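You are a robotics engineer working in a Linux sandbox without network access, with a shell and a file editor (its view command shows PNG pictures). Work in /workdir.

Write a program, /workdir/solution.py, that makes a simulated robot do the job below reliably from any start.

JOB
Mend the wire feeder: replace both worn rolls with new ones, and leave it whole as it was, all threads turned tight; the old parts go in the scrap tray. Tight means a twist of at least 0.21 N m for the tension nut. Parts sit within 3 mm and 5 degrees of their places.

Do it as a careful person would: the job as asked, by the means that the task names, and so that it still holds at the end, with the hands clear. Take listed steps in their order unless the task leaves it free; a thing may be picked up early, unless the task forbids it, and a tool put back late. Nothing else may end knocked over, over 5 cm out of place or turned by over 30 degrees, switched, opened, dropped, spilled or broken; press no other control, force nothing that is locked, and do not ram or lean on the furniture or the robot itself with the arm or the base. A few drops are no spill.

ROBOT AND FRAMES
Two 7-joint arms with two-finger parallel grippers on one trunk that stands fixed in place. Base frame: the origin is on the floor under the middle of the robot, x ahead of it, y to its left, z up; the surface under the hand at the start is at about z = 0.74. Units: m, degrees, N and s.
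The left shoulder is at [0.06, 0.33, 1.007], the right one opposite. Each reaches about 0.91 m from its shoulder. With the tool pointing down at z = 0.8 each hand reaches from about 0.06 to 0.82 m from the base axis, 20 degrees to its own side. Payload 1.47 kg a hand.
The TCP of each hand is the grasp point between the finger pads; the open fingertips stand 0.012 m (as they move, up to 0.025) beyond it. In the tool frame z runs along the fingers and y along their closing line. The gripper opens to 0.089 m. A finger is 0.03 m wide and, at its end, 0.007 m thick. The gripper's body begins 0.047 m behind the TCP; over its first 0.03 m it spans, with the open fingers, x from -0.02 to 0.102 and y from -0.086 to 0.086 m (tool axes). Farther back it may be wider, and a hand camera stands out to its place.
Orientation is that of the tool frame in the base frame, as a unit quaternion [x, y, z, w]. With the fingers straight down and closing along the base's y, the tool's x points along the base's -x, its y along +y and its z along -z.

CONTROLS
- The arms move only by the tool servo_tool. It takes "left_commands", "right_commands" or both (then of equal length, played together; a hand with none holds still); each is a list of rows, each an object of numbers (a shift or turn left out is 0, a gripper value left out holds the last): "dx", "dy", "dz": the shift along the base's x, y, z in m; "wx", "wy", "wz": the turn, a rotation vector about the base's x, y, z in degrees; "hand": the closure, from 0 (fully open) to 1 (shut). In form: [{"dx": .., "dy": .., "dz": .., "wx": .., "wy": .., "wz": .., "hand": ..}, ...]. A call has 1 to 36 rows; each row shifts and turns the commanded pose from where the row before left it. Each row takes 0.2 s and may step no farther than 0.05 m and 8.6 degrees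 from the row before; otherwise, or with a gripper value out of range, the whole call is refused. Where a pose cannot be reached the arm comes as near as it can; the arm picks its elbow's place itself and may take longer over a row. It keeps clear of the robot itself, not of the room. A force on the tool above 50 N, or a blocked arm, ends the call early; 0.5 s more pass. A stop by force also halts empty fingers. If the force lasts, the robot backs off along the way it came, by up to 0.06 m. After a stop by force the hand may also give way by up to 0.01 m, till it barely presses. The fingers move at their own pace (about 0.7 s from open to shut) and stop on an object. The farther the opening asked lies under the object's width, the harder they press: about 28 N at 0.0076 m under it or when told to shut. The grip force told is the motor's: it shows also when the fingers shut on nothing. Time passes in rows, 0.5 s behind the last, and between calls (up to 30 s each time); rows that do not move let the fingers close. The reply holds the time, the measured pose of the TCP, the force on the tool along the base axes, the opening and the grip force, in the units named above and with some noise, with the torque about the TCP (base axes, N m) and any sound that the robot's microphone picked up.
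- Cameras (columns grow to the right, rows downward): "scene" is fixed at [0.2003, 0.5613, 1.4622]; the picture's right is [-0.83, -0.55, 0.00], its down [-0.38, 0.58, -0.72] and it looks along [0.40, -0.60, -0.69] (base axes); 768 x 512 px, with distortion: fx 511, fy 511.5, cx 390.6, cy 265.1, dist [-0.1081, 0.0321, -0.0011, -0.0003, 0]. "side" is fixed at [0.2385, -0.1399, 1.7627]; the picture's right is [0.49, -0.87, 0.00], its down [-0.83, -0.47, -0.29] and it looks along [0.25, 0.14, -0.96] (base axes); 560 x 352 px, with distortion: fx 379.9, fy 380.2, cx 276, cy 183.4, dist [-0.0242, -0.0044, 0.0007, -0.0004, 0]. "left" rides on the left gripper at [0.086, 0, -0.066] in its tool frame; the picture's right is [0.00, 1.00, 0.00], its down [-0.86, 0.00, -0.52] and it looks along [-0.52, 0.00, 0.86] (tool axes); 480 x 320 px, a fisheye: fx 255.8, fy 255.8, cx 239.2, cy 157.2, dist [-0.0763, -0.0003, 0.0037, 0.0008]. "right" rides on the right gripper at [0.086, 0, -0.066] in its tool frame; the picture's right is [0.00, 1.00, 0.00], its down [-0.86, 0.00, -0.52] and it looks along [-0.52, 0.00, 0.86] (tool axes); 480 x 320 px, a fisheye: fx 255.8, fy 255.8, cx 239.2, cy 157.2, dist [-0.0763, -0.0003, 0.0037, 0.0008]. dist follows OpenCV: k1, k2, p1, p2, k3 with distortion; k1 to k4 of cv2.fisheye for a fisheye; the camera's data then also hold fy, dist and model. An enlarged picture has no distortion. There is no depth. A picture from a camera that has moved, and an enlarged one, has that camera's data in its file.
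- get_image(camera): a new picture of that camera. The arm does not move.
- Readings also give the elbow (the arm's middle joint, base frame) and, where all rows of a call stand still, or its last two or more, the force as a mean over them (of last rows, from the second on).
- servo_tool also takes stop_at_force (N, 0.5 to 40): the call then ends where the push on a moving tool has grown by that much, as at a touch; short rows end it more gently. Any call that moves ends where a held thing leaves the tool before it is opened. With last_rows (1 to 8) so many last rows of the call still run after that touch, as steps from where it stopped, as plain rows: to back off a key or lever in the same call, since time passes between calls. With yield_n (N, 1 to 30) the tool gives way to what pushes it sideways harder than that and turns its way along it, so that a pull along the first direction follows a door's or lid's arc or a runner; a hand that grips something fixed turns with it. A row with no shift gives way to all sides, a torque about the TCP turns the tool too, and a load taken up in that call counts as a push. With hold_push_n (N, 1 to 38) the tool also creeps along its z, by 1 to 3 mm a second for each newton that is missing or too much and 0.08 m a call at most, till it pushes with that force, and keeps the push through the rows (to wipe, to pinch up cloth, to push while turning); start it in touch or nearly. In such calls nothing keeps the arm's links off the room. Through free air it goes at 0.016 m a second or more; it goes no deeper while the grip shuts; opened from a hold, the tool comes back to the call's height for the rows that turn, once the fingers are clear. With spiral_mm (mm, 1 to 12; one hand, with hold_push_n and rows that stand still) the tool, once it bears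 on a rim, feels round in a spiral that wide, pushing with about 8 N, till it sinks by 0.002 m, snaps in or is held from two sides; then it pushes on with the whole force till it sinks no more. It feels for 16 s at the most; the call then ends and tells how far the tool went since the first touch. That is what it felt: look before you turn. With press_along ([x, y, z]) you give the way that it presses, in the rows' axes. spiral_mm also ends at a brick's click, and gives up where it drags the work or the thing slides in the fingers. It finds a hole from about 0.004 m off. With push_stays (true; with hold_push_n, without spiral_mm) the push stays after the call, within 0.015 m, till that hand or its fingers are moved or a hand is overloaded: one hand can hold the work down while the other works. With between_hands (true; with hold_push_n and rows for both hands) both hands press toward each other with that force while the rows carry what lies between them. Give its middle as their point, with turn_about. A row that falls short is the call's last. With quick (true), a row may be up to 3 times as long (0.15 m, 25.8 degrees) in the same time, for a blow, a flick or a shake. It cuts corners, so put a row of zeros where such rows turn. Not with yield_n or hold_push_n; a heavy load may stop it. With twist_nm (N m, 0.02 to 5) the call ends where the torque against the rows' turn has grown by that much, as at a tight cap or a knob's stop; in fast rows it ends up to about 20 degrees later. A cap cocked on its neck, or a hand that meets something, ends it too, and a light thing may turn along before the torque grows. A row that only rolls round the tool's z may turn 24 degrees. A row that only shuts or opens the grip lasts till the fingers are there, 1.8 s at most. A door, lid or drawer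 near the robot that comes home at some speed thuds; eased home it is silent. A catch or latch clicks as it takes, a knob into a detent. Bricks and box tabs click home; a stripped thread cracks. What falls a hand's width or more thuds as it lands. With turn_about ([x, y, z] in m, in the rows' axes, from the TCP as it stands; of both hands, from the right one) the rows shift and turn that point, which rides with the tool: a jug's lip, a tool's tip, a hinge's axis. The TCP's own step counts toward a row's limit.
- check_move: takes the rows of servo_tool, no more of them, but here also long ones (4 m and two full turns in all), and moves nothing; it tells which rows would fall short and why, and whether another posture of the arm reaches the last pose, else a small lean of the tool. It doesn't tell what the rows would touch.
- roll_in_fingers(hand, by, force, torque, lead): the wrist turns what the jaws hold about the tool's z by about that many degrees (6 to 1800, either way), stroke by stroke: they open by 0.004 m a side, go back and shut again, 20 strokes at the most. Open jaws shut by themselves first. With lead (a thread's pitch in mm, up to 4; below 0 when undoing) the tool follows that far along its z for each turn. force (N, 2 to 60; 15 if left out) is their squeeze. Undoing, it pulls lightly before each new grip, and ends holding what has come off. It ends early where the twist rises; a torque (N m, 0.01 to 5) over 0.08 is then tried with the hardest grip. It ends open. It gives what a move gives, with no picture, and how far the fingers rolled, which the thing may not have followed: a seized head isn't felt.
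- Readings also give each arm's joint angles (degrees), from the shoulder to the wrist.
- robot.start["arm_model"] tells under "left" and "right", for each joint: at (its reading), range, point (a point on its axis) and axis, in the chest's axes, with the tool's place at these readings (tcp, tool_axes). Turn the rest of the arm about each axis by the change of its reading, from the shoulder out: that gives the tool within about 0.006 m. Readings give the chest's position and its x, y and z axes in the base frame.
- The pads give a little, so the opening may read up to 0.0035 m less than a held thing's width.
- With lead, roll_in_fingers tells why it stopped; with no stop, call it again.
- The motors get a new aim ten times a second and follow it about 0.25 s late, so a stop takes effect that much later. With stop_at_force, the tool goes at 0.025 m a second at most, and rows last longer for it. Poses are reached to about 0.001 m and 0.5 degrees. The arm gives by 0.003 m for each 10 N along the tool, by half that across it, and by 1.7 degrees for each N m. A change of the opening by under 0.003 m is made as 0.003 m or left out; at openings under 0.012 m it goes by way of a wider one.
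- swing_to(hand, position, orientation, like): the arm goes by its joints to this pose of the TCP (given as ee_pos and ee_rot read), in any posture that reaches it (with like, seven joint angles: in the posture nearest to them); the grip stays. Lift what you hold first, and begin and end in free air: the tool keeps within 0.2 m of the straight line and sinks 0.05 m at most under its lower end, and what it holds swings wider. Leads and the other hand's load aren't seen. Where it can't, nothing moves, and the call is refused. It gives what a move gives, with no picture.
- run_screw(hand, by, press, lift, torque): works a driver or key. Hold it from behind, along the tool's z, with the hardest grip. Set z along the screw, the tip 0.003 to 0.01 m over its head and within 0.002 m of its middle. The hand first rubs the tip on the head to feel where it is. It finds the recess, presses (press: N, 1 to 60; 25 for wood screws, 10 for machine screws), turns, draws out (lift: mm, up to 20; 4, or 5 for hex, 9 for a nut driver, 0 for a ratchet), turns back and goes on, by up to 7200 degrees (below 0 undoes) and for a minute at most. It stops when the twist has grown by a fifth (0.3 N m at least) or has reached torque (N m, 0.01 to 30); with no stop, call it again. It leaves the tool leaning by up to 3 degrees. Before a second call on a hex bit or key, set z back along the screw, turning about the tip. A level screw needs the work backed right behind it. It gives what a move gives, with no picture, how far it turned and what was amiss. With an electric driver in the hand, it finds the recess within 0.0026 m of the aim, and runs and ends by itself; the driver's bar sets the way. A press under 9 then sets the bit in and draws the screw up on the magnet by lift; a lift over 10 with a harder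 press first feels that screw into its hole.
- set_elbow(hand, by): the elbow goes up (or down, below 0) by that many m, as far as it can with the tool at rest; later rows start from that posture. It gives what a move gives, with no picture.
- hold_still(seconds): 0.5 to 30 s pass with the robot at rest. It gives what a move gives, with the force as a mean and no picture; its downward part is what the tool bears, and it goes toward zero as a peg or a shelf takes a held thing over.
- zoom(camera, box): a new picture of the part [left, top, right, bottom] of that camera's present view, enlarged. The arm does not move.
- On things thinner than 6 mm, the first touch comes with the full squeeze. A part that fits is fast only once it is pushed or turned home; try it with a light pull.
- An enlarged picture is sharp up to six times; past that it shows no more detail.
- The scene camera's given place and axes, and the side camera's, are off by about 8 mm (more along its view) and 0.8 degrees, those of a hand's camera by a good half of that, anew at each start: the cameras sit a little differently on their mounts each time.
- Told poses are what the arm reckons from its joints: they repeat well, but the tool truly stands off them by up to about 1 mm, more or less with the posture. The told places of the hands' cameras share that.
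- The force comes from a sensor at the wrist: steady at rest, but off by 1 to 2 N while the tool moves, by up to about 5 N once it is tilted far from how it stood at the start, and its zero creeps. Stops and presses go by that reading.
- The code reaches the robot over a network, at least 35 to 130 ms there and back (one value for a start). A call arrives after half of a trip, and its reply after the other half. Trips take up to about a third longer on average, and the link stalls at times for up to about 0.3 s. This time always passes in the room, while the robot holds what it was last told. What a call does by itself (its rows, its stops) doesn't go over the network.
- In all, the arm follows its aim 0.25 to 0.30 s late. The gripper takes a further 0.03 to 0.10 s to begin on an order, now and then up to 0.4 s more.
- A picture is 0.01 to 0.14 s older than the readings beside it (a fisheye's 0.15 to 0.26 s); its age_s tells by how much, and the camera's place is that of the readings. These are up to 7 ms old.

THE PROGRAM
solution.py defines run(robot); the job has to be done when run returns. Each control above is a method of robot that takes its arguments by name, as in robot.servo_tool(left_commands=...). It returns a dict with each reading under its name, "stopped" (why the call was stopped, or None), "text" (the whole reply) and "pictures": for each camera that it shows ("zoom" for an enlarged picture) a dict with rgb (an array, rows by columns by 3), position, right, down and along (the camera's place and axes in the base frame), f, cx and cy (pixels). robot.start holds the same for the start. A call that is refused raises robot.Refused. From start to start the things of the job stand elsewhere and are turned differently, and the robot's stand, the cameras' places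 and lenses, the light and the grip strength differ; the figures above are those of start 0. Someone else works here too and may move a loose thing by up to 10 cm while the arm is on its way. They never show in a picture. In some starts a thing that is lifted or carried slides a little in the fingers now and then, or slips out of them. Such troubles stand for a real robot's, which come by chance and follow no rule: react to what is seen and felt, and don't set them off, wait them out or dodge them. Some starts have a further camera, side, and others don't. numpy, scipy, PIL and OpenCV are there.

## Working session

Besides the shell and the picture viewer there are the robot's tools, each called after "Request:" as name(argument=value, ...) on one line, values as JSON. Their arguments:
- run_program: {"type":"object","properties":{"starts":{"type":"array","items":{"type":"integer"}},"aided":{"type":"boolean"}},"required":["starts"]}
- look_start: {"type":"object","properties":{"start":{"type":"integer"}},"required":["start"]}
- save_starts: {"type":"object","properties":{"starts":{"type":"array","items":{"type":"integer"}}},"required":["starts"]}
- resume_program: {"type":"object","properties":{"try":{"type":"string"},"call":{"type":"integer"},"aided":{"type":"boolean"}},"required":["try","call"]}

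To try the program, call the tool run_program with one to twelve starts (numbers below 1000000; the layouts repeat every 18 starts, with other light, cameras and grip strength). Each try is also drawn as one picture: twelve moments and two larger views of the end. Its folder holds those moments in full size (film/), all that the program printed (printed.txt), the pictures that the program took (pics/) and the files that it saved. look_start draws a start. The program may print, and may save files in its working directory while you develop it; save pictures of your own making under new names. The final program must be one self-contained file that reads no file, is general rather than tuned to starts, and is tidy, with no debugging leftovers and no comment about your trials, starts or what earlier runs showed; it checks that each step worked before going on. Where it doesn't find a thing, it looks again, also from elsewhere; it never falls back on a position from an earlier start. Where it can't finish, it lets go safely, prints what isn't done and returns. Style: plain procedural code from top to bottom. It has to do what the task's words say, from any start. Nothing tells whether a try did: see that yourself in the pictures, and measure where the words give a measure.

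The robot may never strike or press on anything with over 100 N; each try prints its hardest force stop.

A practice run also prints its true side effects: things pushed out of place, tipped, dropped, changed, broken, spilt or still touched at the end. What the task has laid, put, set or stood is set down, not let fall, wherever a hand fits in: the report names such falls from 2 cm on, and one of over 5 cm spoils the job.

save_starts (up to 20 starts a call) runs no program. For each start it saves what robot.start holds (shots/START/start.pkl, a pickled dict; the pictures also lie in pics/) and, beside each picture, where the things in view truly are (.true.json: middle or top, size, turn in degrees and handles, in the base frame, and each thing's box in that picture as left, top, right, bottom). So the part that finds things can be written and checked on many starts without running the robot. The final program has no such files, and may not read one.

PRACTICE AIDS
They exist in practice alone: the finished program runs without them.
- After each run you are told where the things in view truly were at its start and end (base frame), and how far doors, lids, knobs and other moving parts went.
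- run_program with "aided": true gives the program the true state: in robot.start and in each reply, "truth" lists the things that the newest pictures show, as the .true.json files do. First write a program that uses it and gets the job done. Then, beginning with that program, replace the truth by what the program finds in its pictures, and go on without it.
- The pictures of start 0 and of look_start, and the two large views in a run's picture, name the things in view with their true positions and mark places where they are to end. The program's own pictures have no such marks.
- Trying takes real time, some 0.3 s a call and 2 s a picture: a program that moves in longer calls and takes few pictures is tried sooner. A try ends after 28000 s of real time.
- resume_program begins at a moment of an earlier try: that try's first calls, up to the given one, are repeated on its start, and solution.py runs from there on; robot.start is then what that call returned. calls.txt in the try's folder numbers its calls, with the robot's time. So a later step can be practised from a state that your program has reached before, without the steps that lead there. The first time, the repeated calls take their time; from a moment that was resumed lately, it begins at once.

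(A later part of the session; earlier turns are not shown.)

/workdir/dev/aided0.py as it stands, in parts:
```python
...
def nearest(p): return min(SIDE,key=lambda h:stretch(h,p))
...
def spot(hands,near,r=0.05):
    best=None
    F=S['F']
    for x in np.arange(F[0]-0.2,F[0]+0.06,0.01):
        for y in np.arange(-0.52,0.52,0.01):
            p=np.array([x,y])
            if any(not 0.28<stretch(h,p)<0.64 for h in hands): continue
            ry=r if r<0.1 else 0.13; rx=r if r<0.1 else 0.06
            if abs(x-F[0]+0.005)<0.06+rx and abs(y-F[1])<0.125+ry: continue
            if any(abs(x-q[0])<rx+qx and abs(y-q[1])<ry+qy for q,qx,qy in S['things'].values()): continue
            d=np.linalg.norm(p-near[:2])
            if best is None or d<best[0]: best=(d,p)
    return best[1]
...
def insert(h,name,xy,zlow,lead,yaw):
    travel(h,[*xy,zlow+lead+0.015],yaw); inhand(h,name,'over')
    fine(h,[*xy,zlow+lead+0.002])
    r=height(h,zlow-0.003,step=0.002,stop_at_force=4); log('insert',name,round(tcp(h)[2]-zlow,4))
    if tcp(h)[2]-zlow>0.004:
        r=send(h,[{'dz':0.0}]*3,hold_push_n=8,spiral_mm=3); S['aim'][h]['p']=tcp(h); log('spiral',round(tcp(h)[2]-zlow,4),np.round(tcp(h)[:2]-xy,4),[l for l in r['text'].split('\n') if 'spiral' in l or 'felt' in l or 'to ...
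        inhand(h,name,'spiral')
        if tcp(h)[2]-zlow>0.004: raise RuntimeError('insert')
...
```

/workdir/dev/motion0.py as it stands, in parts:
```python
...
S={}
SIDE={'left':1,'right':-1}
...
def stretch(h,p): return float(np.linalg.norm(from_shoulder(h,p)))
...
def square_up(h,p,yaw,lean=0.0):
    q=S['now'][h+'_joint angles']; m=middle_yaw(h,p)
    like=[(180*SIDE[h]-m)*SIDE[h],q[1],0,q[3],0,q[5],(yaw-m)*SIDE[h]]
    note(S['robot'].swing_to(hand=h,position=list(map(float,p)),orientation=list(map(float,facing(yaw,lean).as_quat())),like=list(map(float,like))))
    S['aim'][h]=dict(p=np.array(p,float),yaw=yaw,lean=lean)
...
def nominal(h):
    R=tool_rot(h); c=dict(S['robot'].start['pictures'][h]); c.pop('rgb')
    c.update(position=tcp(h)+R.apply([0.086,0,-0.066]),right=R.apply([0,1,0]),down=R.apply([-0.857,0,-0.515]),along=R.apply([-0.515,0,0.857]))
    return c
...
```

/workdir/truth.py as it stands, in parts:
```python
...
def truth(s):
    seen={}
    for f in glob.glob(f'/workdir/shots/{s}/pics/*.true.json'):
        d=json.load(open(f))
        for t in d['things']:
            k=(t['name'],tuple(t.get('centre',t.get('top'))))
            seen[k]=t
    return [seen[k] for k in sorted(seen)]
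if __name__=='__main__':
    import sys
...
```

Request:
run_program(starts=[0,1], aided=true)

```text
start 0: the program crashed; ended at 110 s after 80 calls; force stops 0; side effects: none; picture: runs/016_start0/film.png
truly, at the start (base frame, m): new roll middle [0.434, -0.05, 0.747], turned -115.0 degrees; new roll middle [0.433, 0.267, 0.747], turned -46.0 degrees; pressure bridge middle [0.581, -0.05, 0.821], turned -90.0 degrees; roll cap middle [0.565, -0.01, 0.817], turned -90.0 degrees; roll cap middle [0.565, -0.09, 0.817], turned -90.0 degrees; tension nut middle [0.557, 0.042, 0.844], turned -90.0 degrees; tension nut middle [0.557, -0.142, 0.844], turned -90.0 degrees; worn roll middle [0.565, -0.01, 0.801], turned -90.0 degrees; worn roll middle [0.565, -0.09, 0.801], turned -90.0 degrees; scrap top [0.501, -0.328, 0.744], turned -67.0 degrees; scrap tray middle [0.501, -0.328, 0.757], turned -67.0 degrees; leaflet middle [0.838, -0.03, 0.873], turned -104.0 degrees
truly, at the end (base frame, m): new roll middle [0.434, -0.05, 0.747], turned -115.0 degrees; new roll middle [0.433, 0.267, 0.747], turned -46.0 degrees; pressure bridge middle [0.581, -0.05, 0.821], turned -90.0 degrees; roll cap middle [0.565, -0.01, 0.817], turned -90.0 degrees; roll cap middle [0.565, -0.09, 0.817], turned -90.0 degrees; tension nut middle [0.557, 0.042, 0.844], turned -90.0 degrees; tension nut middle [0.557, -0.142, 0.844], turned -90.0 degrees; worn roll middle [0.565, -0.01, 0.801], turned -90.0 degrees; worn roll middle [0.565, -0.09, 0.801], turned -90.0 degrees; scrap top [0.501, -0.328, 0.744], turned -67.0 degrees; leaflet middle [0.838, -0.03, 0.873], turned -104.0 degrees; scrap tray middle [0.501, -0.328, 0.757], turned -67.0 degrees
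110 leaflet [(array([0.257, 0.02 , 0.052]), -104.0)]
Traceback (most recent call last):
  File "solution.py", line 178, in run
    try: job(robot)
         ~~~^^^^^^^
  File "solution.py", line 199, in job
    hb=nearest(F); B=spot([hb],F[:2]-[0.15,0],0.2); S['things']['bridge']=(B,0.06,0.125); log('bridge spot',hb,B)
                     ~~~~^^^^^^^^^^^^^^^^^^^^^^^^^
  File "solution.py", line 131, in spot
    return best[1]
           ~~~~^^^
TypeError: 'NoneType' object is not subscriptable

start 1: the program crashed; ended at 504 s after 325 calls; force stops 0; side effects: wf worn0 is still touched; picture: runs/016_start1/film.png
truly, at the start (base frame, m): new roll middle [0.518, 0.037, 0.747], turned 170.0 degrees; new roll middle [0.638, 0.238, 0.747], turned 86.0 degrees; pressure bridge middle [0.681, 0.05, 0.821], turned -90.0 degrees; roll cap middle [0.665, 0.09, 0.817], turned -90.0 degrees; roll cap middle [0.665, 0.01, 0.817], turned -90.0 degrees; tension nut middle [0.657, 0.142, 0.844], turned -90.0 degrees; tension nut middle [0.657, -0.042, 0.844], turned -90.0 degrees; worn roll middle [0.665, 0.09, 0.801], turned -90.0 degrees; worn roll middle [0.665, 0.01, 0.801], turned -90.0 degrees; scrap top [0.584, -0.214, 0.744], turned -125.0 degrees; scrap tray middle [0.584, -0.214, 0.757], turned -125.0 degrees
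truly, at the end (base frame, m): new roll middle [0.518, 0.037, 0.747], turned 170.0 degrees; new roll middle [0.638, 0.238, 0.747], turned 86.0 degrees; pressure bridge middle [0.532, 0.209, 0.775], turned -84.0 degrees; roll cap middle [0.481, -0.061, 0.748], turned -90.0 degrees; roll cap middle [0.581, 0.38, 0.748], turned 180.0 degrees; tension nut middle [0.661, 0.33, 0.749], turned -14.0 degrees; tension nut middle [0.562, -0.059, 0.749], turned -75.0 degrees; worn roll middle [0.665, 0.09, 0.831], turned -90.0 degrees; worn roll middle [0.665, 0.01, 0.801], turned -90.0 degrees; scrap top [0.584, -0.214, 0.744], turned -125.0 degrees; scrap tray middle [0.584, -0.214, 0.757], turned -125.0 degrees; leaflet middle [1.019, 0.07, 0.873], turned -76.0 degrees
114 leaflet []
114 bridge spot left [0.531 0.21 ]
228 nut off True
229    held off tension nut [-0.1 -0.4 20.3] tilt 0 gap 0.0271 at [0.657, 0.142, 0.871]
236    held carried tension nut [ 0.3 -0.3 19.9] tilt 0 gap 0.0271 at [0.661, 0.33, 0.779]
239 put tension nut [0.6615 0.3301 0.7691] True
361 nut off True
362    held off tension nut [-0.9  0.5 19.5] tilt 0 gap 0.0268 at [0.658, -0.042, 0.872]
370    held carried tension nut [-1.3  0.9 20.1] tilt 0 gap 0.0268 at [0.562, -0.059, 0.778]
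373 put tension nut [ 0.5611 -0.0597  0.7689] True
402 bridge off True
404    held off pressure bridge [ 9.7 -0.  43.4] tilt 0 gap 0.0439 at [0.681, 0.05, 0.906]
411    held carried pressure bridge [ 8.9 -0.5 43. ] tilt 0 gap 0.0439 at [0.532, 0.209, 0.796]
415 bridge put [0.5323 0.2095 0.8196] 5.706441886952689
430    held gripped roll cap [ 0.  -0.4 21.5] tilt 0 gap 0.018 at [0.665, 0.09, 0.817]
433 cap off ['heard: pop']
434    held off roll cap [ 0.2  0.1 21.8] tilt 0 gap 0.018 at [0.665, 0.09, 0.841]
443    held carried roll cap [-0.1 -0.7 21.9] tilt 0 gap 0.018 at [0.481, -0.061, 0.778]
446 put roll cap [ 0.4817 -0.0607  0.77  ] True
460    held gripped roll cap [ 0.  -0.2 21.1] tilt 0 gap 0.018 at [0.665, 0.01, 0.817]
464 cap off ['heard: pop']
465    held off roll cap [ 0.2 -0.5 20.9] tilt 0 gap 0.018 at [0.665, 0.009, 0.842]
477    held carried roll cap [-0.5 -0.2 21.4] tilt 0 gap 0.018 at [0.581, 0.379, 0.778]
480 put roll cap [0.5806 0.3801 0.7698] True
500    held gripped worn roll [-0.3  0.3 20.2] tilt 0 gap 0.04 at [0.665, 0.09, 0.801]
504    held off worn roll [-0.2 -0.4 19.6] tilt 0 gap 0.04 at [0.665, 0.09, 0.831]
Traceback (most recent call last):
  File "solution.py", line 178, in run
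    try: job(robot)
         ~~~^^^^^^^
  File "solution.py", line 230, in job
    put(h,'worn roll','worn',spot(list(SIDE),P),TABLE+0.0275); h='right'; use(h); pick(h,'worn roll','worn')
                             ~~~~^^^^^^^^^^^^^^
  File "solution.py", line 131, in spot
    return best[1]
           ~~~~^^^
TypeError: 'NoneType' object is not subscriptable
```

```bash
cd /workdir && mkdir -p dev/out && cat > dev/ortho_test.py <<'E'
import pickle,cv2,numpy as np,sys
sys.path.insert(0,'/workdir')
def project(pic,P):
    d=np.atleast_2d(P)-np.array(pic['position'])
    x,y,z=d@np.array(pic['right']),d@np.array(pic['down']),d@np.array(pic['along'])
    if pic.get('model')=='fisheye':
        r=np.hypot(x,y)+1e-9; t=np.arctan2(r,z)
        s=t*np.polyval([*pic['dist'][::-1],1],t*t)/r
        u,v=s*x,s*y
    else:
        z=np.maximum(z,1e-3); u,v=x/z,y/z
        if 'dist' in pic:
            k1,k2,p1,p2,k3=pic['dist']; r2=np.minimum(u*u+v*v,1.5); k=1+k1*r2+k2*r2*r2
            u,v=u*k,v*k
    return np.stack([pic['cx']+pic['f']*u,pic['cy']+pic.get('fy',pic['f'])*v],-1)
def ortho(pic,x0=0.1,x1=1.2,y0=-0.9,y1=0.9,res=0.004,z=0.74):
    xs=np.arange(x1,x0,-res); ys=np.arange(y1,y0,-res)
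    X,Y=np.meshgrid(xs,ys,indexing='ij')
    uv=project(pic,np.stack([X.ravel(),Y.ravel(),np.full(X.size,z)],-1)).reshape(*X.shape,2).astype(np.float32)
    return cv2.remap(np.ascontiguousarray(pic['rgb']),uv[...,0],uv[...,1],cv2.INTER_LINEAR)
if __name__=='__main__':
    ims=[]
    for s in range(18):
        st=pickle.load(open(f'/workdir/shots/{s}/start.pkl','rb'))
        o=ortho(st['pictures']['scene'])
        for x in np.arange(0.2,1.2,0.2): cv2.line(o,(0,int((1.2-x)/0.004)),(8,int((1.2-x)/0.004)),(0,255,0),1)
        for y in np.arange(-0.8,0.9,0.2): cv2.line(o,(int((0.9-y)/0.004),265),(int((0.9-y)/0.004),275),(0,255,0),1)
        cv2.putText(o,str(s),(5,20),0,0.7,(255,255,0),2)
        ims.append(o[:275,:450])
    W=np.vstack([np.hstack(ims[i:i+3]) for i in range(0,18,3)])
    cv2.imwrite('/workdir/pics/tables.png',W[...,::-1])
E
python3 dev/ortho_test.py
```

```text
(no output)
```

View /workdir/pics/tables.png

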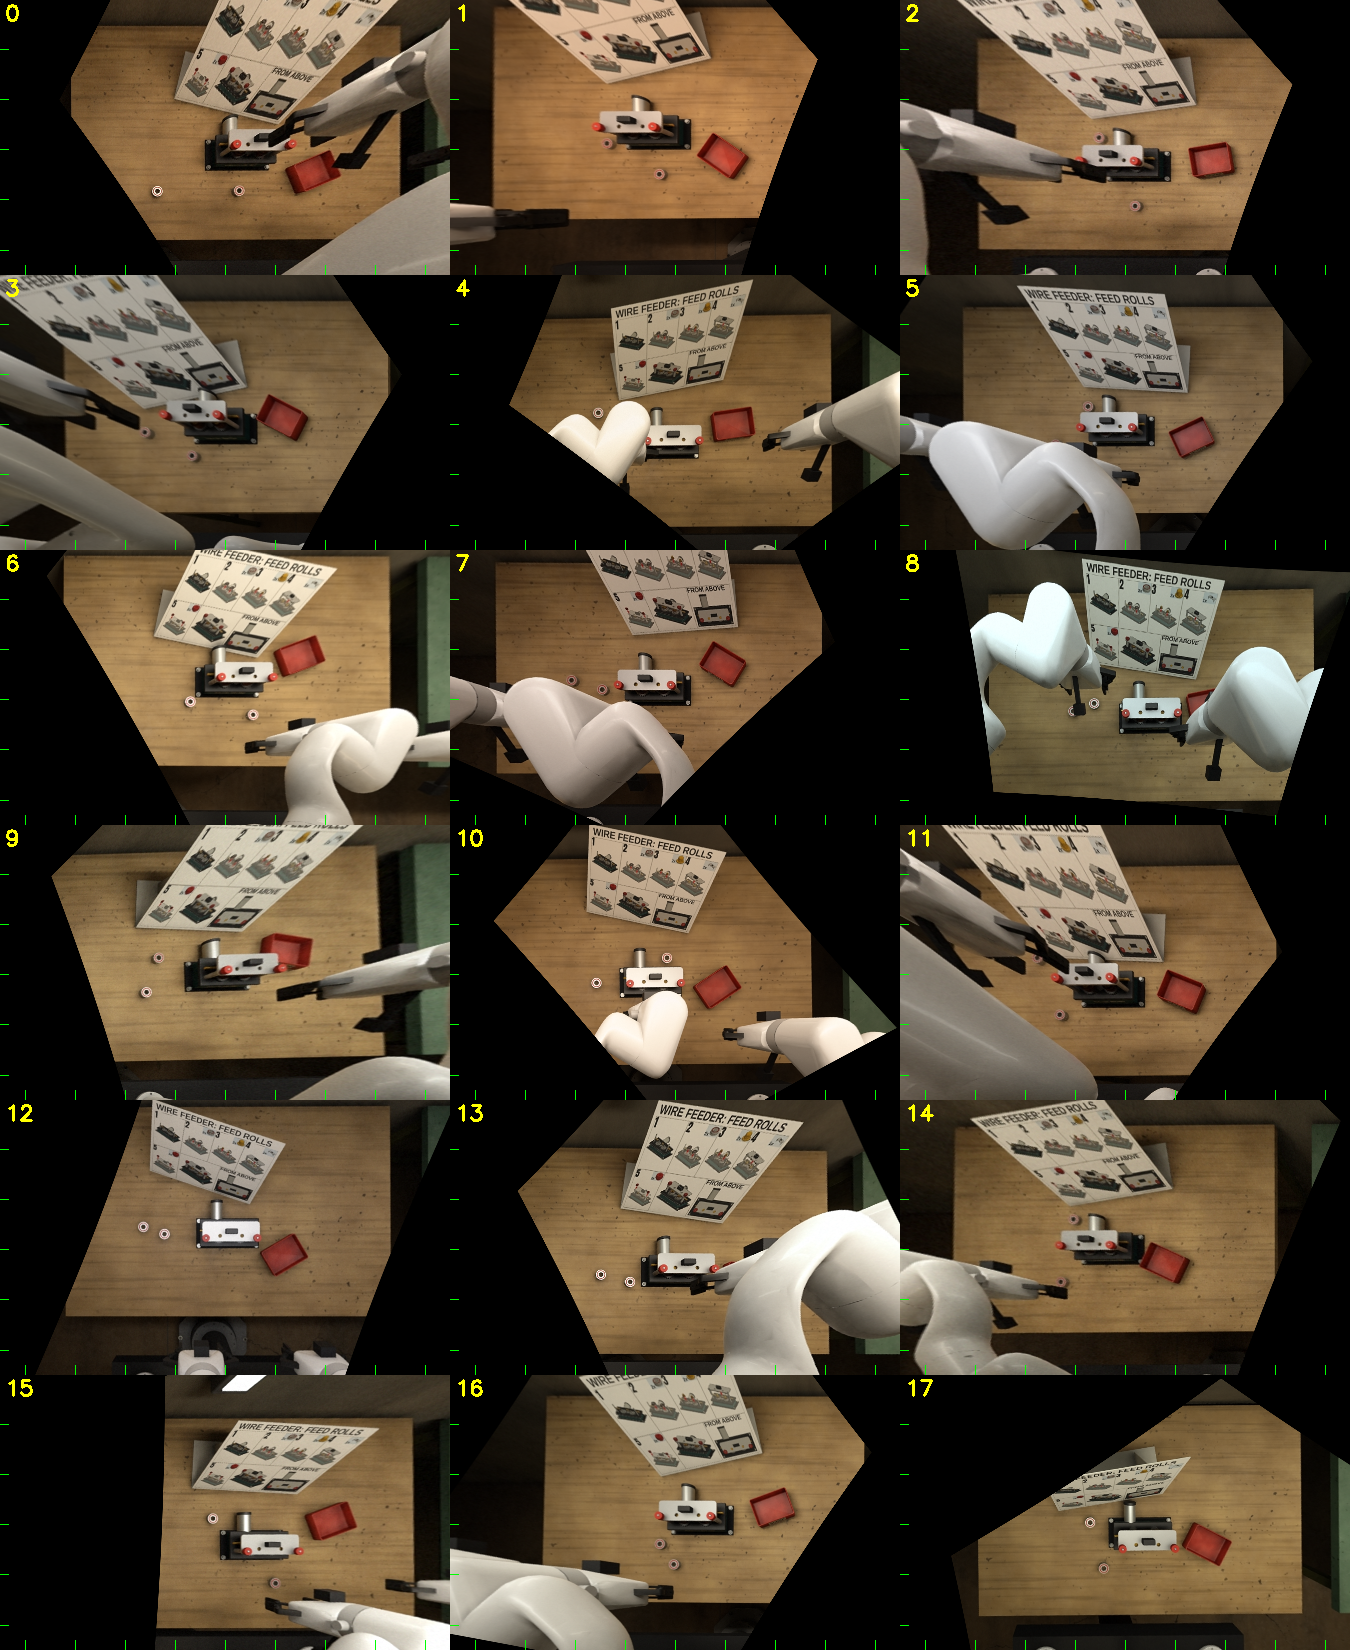

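```bash
cd /workdir && python3 - <<'E'
s=open('dev/aided0.py').read()
s=s.replace("np.arange(F[0]-0.2,F[0]+0.06,0.01)","np.arange(F[0]-0.27,F[0]+0.06,0.01)")
s=s.replace("np.arange(-0.52,0.52,0.01)","np.arange(F[1]-0.5,F[1]+0.5,0.01)")
s=s.replace("0.28<stretch(h,p)<0.64","0.28<stretch(h,p)<0.66")
s=s.replace("    hb=nearest(F);","    RL=spot(list(SIDE),F); S['things']['relay']=(RL,0.04,0.04)\n    hb=nearest(F);")
s=s.replace("spot(list(SIDE),P)","RL")
open('dev/aided0.py','w').write(s)
E
cat dev/motion0.py dev/aided0.py > solution.py
```

```text
(no output)
```

Request:
run_program(starts=[0,1], aided=true)

```text
start 0: the program ran to its end; ended at 1034 s after 738 calls; force stops 0; side effects: none; picture: runs/017_start0/film.png
truly, at the start (base frame, m): new roll middle [0.434, -0.05, 0.747], turned -115.0 degrees; new roll middle [0.433, 0.267, 0.747], turned -46.0 degrees; pressure bridge middle [0.581, -0.05, 0.821], turned -90.0 degrees; roll cap middle [0.565, -0.01, 0.817], turned -90.0 degrees; roll cap middle [0.565, -0.09, 0.817], turned -90.0 degrees; tension nut middle [0.557, 0.042, 0.844], turned -90.0 degrees; tension nut middle [0.557, -0.142, 0.844], turned -90.0 degrees; worn roll middle [0.565, -0.01, 0.801], turned -90.0 degrees; worn roll middle [0.565, -0.09, 0.801], turned -90.0 degrees; scrap top [0.501, -0.328, 0.744], turned -67.0 degrees; scrap tray middle [0.501, -0.328, 0.757], turned -67.0 degrees; leaflet middle [0.838, -0.03, 0.873], turned -104.0 degrees
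truly, at the end (base frame, m): new roll middle [0.565, -0.09, 0.801], turned 150.0 degrees; new roll middle [0.565, -0.01, 0.801], turned -30.0 degrees; pressure bridge middle [0.581, -0.05, 0.821], turned -90.0 degrees; roll cap middle [0.565, -0.09, 0.817], turned -90.0 degrees; tension nut middle [0.557, 0.042, 0.844], turned -111.0 degrees; tension nut middle [0.557, -0.142, 0.844], turned -115.0 degrees; worn roll middle [0.49, -0.3, 0.751], turned -67.0 degrees; worn roll middle [0.513, -0.356, 0.751], turned -67.0 degrees; scrap top [0.501, -0.328, 0.744], turned -67.0 degrees; scrap tray middle [0.501, -0.328, 0.757], turned -67.0 degrees
47]
597    held lifted new roll [-0.2  0.  21.6] tilt 0 gap 0.04 at [0.434, -0.05, 0.766]
604    held over new roll [-0.1  0.2 21.1] tilt 0 gap 0.04 at [0.565, -0.09, 0.83]
608 insert new roll 0.0
612 {'name': 'new roll', 'centre': [0.565, -0.09, 0.801], 'size': [0.039, 0.04, 0.014], 'yaw': 150.0, 'tilt': 0, 'foot_top_z': [0.794, 0.808]}
625    held gripped roll cap [-0.1  0.1 21.1] tilt 0 gap 0.0179 at [0.482, 0.13, 0.749]
627    held lifted roll cap [ 0.   0.3 21.1] tilt 0 gap 0.0179 at [0.482, 0.13, 0.769]
635    held over roll cap [ 0.9  0.2 21.2] tilt 0 gap 0.0179 at [0.564, -0.01, 0.842]
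638 insert roll cap 0.0005
644 snap ['heard: snap'] [-2.1 -2.1  9.7] 0.8084
648 {'name': 'roll cap', 'centre': [0.565, -0.01, 0.817], 'size': [0.026, 0.026, 0.017], 'yaw': -90.0, 'tilt': 0, 'foot_top_z': [0.808, 0.825]}
667    held gripped roll cap [ 0.1 -0.  21. ] tilt 0 gap 0.0179 at [0.641, -0.231, 0.749]
670    held lifted roll cap [-0.7  0.1 20.9] tilt 0 gap 0.0179 at [0.641, -0.23, 0.769]
682    held over roll cap [ 0.  -0.  21.4] tilt 0 gap 0.0179 at [0.565, -0.09, 0.842]
687 insert roll cap 0.0002
SHORT right [ 0.5651 -0.0897  0.8322] [ 0.5648 -0.0897  0.8383] -0.0002291838056009965 [19.8, 25.5, 6.4, 105.3, -3.9, 49.4, -151.9]
692 snap ['heard: snap'] [-5.8 -3.3 12.1] 0.8083
696 {'name': 'roll cap', 'centre': [0.565, -0.09, 0.817], 'size': [0.026, 0.026, 0.017], 'yaw': -90.0, 'tilt': 0, 'foot_top_z': [0.808, 0.825]}
722    held over pressure bridge [ 8.7 -0.2 43.7] tilt 0 gap 0.0442 at [0.582, -0.05, 0.899]
725 bridge in 0.845
729 bridge down 0.7858 [-2.6 -0.7  1.2]
758    held gripped tension nut [-0.4  0.2 18.6] tilt 0 gap 0.0272 at [0.562, 0.129, 0.749]
760    held lifted tension nut [-0.   1.  18.7] tilt 0 gap 0.0272 at [0.563, 0.129, 0.769]
767    held over tension nut [ 0.7  0.6 18.4] tilt 0 gap 0.0272 at [0.558, 0.042, 0.878]
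775 insert tension nut 0.0104
792 spiral -0.0011 [-0.0015  0.0002] ['the left tool went since the first touch: [-0.0005, -0.0001, -0.001]']
794    held spiral tension nut [ 1.1  0.7 18. ] tilt 0 gap 0.0272 at [0.557, 0.042, 0.851]
888 tight 12 [0.36] 27.4
911    held gripped tension nut [ 0.1  0.1 19.2] tilt 0 gap 0.0272 at [0.461, -0.15, 0.749]
913    held lifted tension nut [ 0.1 -0.4 18.7] tilt 0 gap 0.0272 at [0.461, -0.15, 0.769]
919    held over tension nut [-0.3  0.5 18.9] tilt 0 gap 0.0272 at [0.557, -0.142, 0.878]
922 insert tension nut -0.0001
1025 tight 12 [0.14, 0.21, 0.22, 0.22, 0.27, 0.28, 0.34, 0.33] 28.0
1034 DONE

start 1: the program ran to its end; ended at 1173 s after 824 calls; force stops 0; side effects: none; picture: runs/017_start1/film.png
truly, at the start (base frame, m): new roll middle [0.518, 0.037, 0.747], turned 170.0 degrees; new roll middle [0.638, 0.238, 0.747], turned 86.0 degrees; pressure bridge middle [0.681, 0.05, 0.821], turned -90.0 degrees; roll cap middle [0.665, 0.09, 0.817], turned -90.0 degrees; roll cap middle [0.665, 0.01, 0.817], turned -90.0 degrees; tension nut middle [0.657, 0.142, 0.844], turned -90.0 degrees; tension nut middle [0.657, -0.042, 0.844], turned -90.0 degrees; worn roll middle [0.665, 0.09, 0.801], turned -90.0 degrees; worn roll middle [0.665, 0.01, 0.801], turned -90.0 degrees; scrap top [0.584, -0.214, 0.744], turned -125.0 degrees; scrap tray middle [0.584, -0.214, 0.757], turned -125.0 degrees
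truly, at the end (base frame, m): new roll middle [0.665, 0.01, 0.801], turned -90.0 degrees; new roll middle [0.665, 0.09, 0.801], turned -90.0 degrees; pressure bridge middle [0.681, 0.05, 0.821], turned -90.0 degrees; roll cap middle [0.665, 0.09, 0.817], turned -90.0 degrees; roll cap middle [0.665, 0.01, 0.817], turned -52.0 degrees; tension nut middle [0.657, 0.142, 0.844], turned -109.0 degrees; tension nut middle [0.657, -0.042, 0.844], turned -118.0 degrees; worn roll middle [0.603, -0.188, 0.751], turned 55.0 degrees; worn roll middle [0.567, -0.239, 0.751], turned -125.0 degrees; scrap top [0.584, -0.214, 0.744], turned -125.0 degrees; scrap tray middle [0.584, -0.214, 0.757], turned -125.0 degrees
t [0.664, 0.09, 0.842]
754 insert roll cap 0.0004
SHORT left [0.6649 0.0902 0.8327] [0.6655 0.0901 0.8395] 0.11447692961328926 [19.2, 42.8, 3.4, 76.7, -2.6, 60.2, -156.9]
SHORT left [0.6649 0.0902 0.8317] [0.6656 0.0903 0.8382] 0.11447692961328926 [19.2, 42.9, 3.4, 76.8, -2.6, 60.0, -156.9]
760 snap ['heard: snap'] [-3.7  1.4 10.4] 0.8079
765 {'name': 'roll cap', 'centre': [0.665, 0.09, 0.817], 'size': [0.026, 0.026, 0.017], 'yaw': -90.0, 'tilt': 0, 'foot_top_z': [0.808, 0.825]}
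778 MOVED (look) roll cap [0.462 0.219] {'name': 'roll cap', 'centre': [0.471, 0.284, 0.748], 'size': [0.026, 0.026, 0.017], 'yaw': -143.0, 'tilt': 0, 'foot_top_z': [0.74, 0.757]}
782 MOVED (hover) roll cap [0.461 0.22 ] {'name': 'roll cap', 'centre': [0.471, 0.284, 0.748], 'size': [0.026, 0.026, 0.017], 'yaw': -143.0, 'tilt': 0, 'foot_top_z': [0.74, 0.757]}
799    held gripped roll cap [-0.1  0.  20.6] tilt 0 gap 0.0175 at [0.472, 0.284, 0.749]
802    held lifted roll cap [-0.1  0.3 20.5] tilt 0 gap 0.0175 at [0.472, 0.284, 0.769]
814    held over roll cap [ 0.3  0.2 21.1] tilt 0 gap 0.0175 at [0.664, 0.01, 0.841]
823 insert roll cap 0.0003
SHORT left [0.6652 0.0103 0.8319] [0.6654 0.01   0.8386] 0.11459140623779263 [25.5, 52.0, 4.2, 60.9, -3.5, 67.2, -150.4]
SHORT left [0.6652 0.0103 0.8309] [0.6653 0.0101 0.8379] 0.11459140623779263 [25.5, 51.9, 4.2, 61.1, -3.5, 67.1, -150.4]
829 snap ['heard: snap'] [-6.5  3.2 10.5] 0.8083
833 {'name': 'roll cap', 'centre': [0.665, 0.01, 0.817], 'size': [0.026, 0.026, 0.017], 'yaw': -52.0, 'tilt': 0, 'foot_top_z': [0.808, 0.825]}
859    held over pressure bridge [ 8.2 -1.  43.2] tilt 0 gap 0.0439 at [0.681, 0.049, 0.898]
866 bridge in 0.8444
870 bridge down 0.786 [-4.   1.7  1.3]
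891    held gripped tension nut [ 0.6 -0.7 19. ] tilt 1 gap 0.0271 at [0.561, 0.138, 0.749]
893    held lifted tension nut [ 0.3  0.2 18.6] tilt 1 gap 0.0271 at [0.561, 0.139, 0.769]
904    held over tension nut [ 0.2 -0.2 19.3] tilt 1 gap 0.0271 at [0.657, 0.142, 0.877]
908 insert tension nut -0.0004
1010 tight 12 [0.19, 0.1, 0.12, 0.24, 0.21, 0.27, 0.28, 0.32, 0.3, 0.39, 0.35] 20.7
1042    held gripped tension nut [ 0.5 -0.4 18.8] tilt 1 gap 0.0271 at [0.443, -0.129, 0.749]
1044    held lifted tension nut [ 0.9 -0.3 18.5] tilt 1 gap 0.0271 at [0.442, -0.129, 0.769]
1058    held over tension nut [ 1.   1.2 18.8] tilt 1 gap 0.0271 at [0.657, -0.04, 0.878]
1062 insert tension nut -0.0008
1165 tight 12 [0.16, 0.13, 0.19, 0.13, 0.2, 0.26, 0.28, 0.33, 0.34] 20.9
1173 DONE
```

```bash
cd /workdir && cat runs/017_start0/printed.txt | head -50; grep -h MOVED runs/017_*/printed.txt; du -sh runs/017_start0; cp solution.py dev/aided_v1.py
```

```text
112 leaflet [(array([0.257, 0.02 , 0.052]), -104.0)]
112 bridge spot right [ 0.331 -0.05 ]
226 nut off True
227    held off tension nut [ 0.3  0.3 20.5] tilt 0 gap 0.0272 at [0.557, 0.042, 0.871]
234    held carried tension nut [-0.4  0.6 20.5] tilt 0 gap 0.0272 at [0.561, 0.13, 0.778]
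237 put tension nut [0.5617 0.1301 0.7694] True
358 nut off True
359    held off tension nut [ 0.3 -0.6 20.1] tilt 0 gap 0.0272 at [0.557, -0.143, 0.871]
365    held carried tension nut [-0.1  0.1 20.4] tilt 1 gap 0.0272 at [0.461, -0.15, 0.778]
368 put tension nut [ 0.4612 -0.1502  0.7693] True
388 bridge off True
390    held off pressure bridge [ 9.6  0.1 43.2] tilt 0 gap 0.0442 at [0.581, -0.05, 0.907]
396    held carried pressure bridge [ 9.  -0.1 43.1] tilt 0 gap 0.0442 at [0.331, -0.051, 0.796]
400 bridge put [ 0.3313 -0.0507  0.8202] 0.0
413    held gripped roll cap [ 0.4 -0.2 20.4] tilt 0 gap 0.0179 at [0.565, -0.01, 0.817]
416 cap off ['heard: pop']
416    held off roll cap [ 0.  -0.1 21. ] tilt 0 gap 0.0179 at [0.565, -0.01, 0.842]
424    held carried roll cap [-0.1  0.4 20.7] tilt 0 gap 0.0179 at [0.482, 0.13, 0.779]
427 put roll cap [0.4815 0.1304 0.769 ] True
442    held gripped roll cap [ 0.1 -0.1 21. ] tilt 0 gap 0.0179 at [0.565, -0.09, 0.817]
445 cap off ['heard: pop']
446    held off roll cap [ 0.3 -0.5 20.6] tilt 0 gap 0.0179 at [0.565, -0.091, 0.842]
458    held carried roll cap [-0.1  0.5 20.7] tilt 0 gap 0.0179 at [0.641, -0.23, 0.779]
461 put roll cap [ 0.6415 -0.2308  0.7694] True
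480    held gripped worn roll [ 0.2 -0.7 20. ] tilt 0 gap 0.04 at [0.565, -0.01, 0.801]
484    held off worn roll [ 0.6 -0.4 20.5] tilt 0 gap 0.04 at [0.565, -0.01, 0.831]
496    held carried worn roll [ 0.8 -0.5 19.7] tilt 0 gap 0.04 at [0.489, -0.3, 0.782]
498 put worn roll [ 0.4901 -0.3005  0.7709] True
514    held gripped worn roll [ 0.1 -0.2 20.8] tilt 0 gap 0.04 at [0.565, -0.09, 0.801]
518    held off worn roll [ 0.6 -0.5 20.8] tilt 0 gap 0.04 at [0.565, -0.089, 0.83]
530    held carried worn roll [ 0.  -0.  20.9] tilt 0 gap 0.04 at [0.513, -0.356, 0.781]
533 put worn roll [ 0.5131 -0.3559  0.7719] True
552    held gripped new roll [-0.1  0.1 20.7] tilt 0 gap 0.04 at [0.433, 0.267, 0.747]
555    held lifted new roll [-0.6  0.  20.6] tilt 0 gap 0.04 at [0.433, 0.267, 0.767]
564    held over new roll [ 0.4  0.1 20.9] tilt 0 gap 0.04 at [0.565, -0.009, 0.83]
573 insert new roll 0.0001
576 {'name': 'new roll', 'centre': [0.565, -0.01, 0.801], 'size': [0.039, 0.04, 0.014], 'yaw': -30.0, 'tilt': 0, 'foot_top_z': [0.794, 0.808]}
595    held gripped new roll [ 0.5 -0.5 21.2] tilt 0 gap 0.04 at [0.434, -0.051, 0.747]
597    held lifted new roll [-0.2  0.  21.6] tilt 0 gap 0.04 at [0.434, -0.05, 0.766]
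604    held over new roll [-0.1  0.2 21.1] tilt 0 gap 0.04 at [0.565, -0.09, 0.83]
608 insert new roll 0.0
612 {'name': 'new roll', 'centre': [0.565, -0.09, 0.801], 'size': [0.039, 0.04, 0.014], 'yaw': 150.0, 'tilt': 0, 'foot_top_z': [0.794, 0.808]}
625    held gripped roll cap [-0.1  0.1 21.1] tilt 0 gap 0.0179 at [0.482, 0.13, 0.749]
627    held lifted roll cap [ 0.   0.3 21.1] tilt 0 gap 0.0179 at [0.482, 0.13, 0.769]
635    held over roll cap [ 0.9  0.2 21.2] tilt 0 gap 0.0179 at [0.564, -0.01, 0.842]
638 insert roll cap 0.0005
644 snap ['heard: snap'] [-2.1 -2.1  9.7] 0.8084
648 {'name': 'roll cap', 'centre': [0.565, -0.01, 0.817], 'size': [0.026, 0.026, 0.017], 'yaw': -90.0, 'tilt': 0, 'foot_top_z': [0.808, 0.825]}
667    held gripped roll cap [ 0.1 -0.  21. ] tilt 0 gap 0.0179 at [0.641, -0.231, 0.749]
670    held lifted roll cap [-0.7  0.1 20.9] tilt 0 gap 0.0179 at [0.641, -0.23, 0.769]
778 MOVED (look) roll cap [0.462 0.219] {'name': 'roll cap', 'centre': [0.471, 0.284, 0.748], 'size': [0.026, 0.026, 0.017], 'yaw': -143.0, 'tilt': 0, 'foot_top_z': [0.74, 0.757]}
782 MOVED (hover) roll cap [0.461 0.22 ] {'name': 'roll cap', 'centre': [0.471, 0.284, 0.748], 'size': [0.026, 0.026, 0.017], 'yaw': -143.0, 'tilt': 0, 'foot_top_z': [0.74, 0.757]}
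95M	runs/017_start0
```

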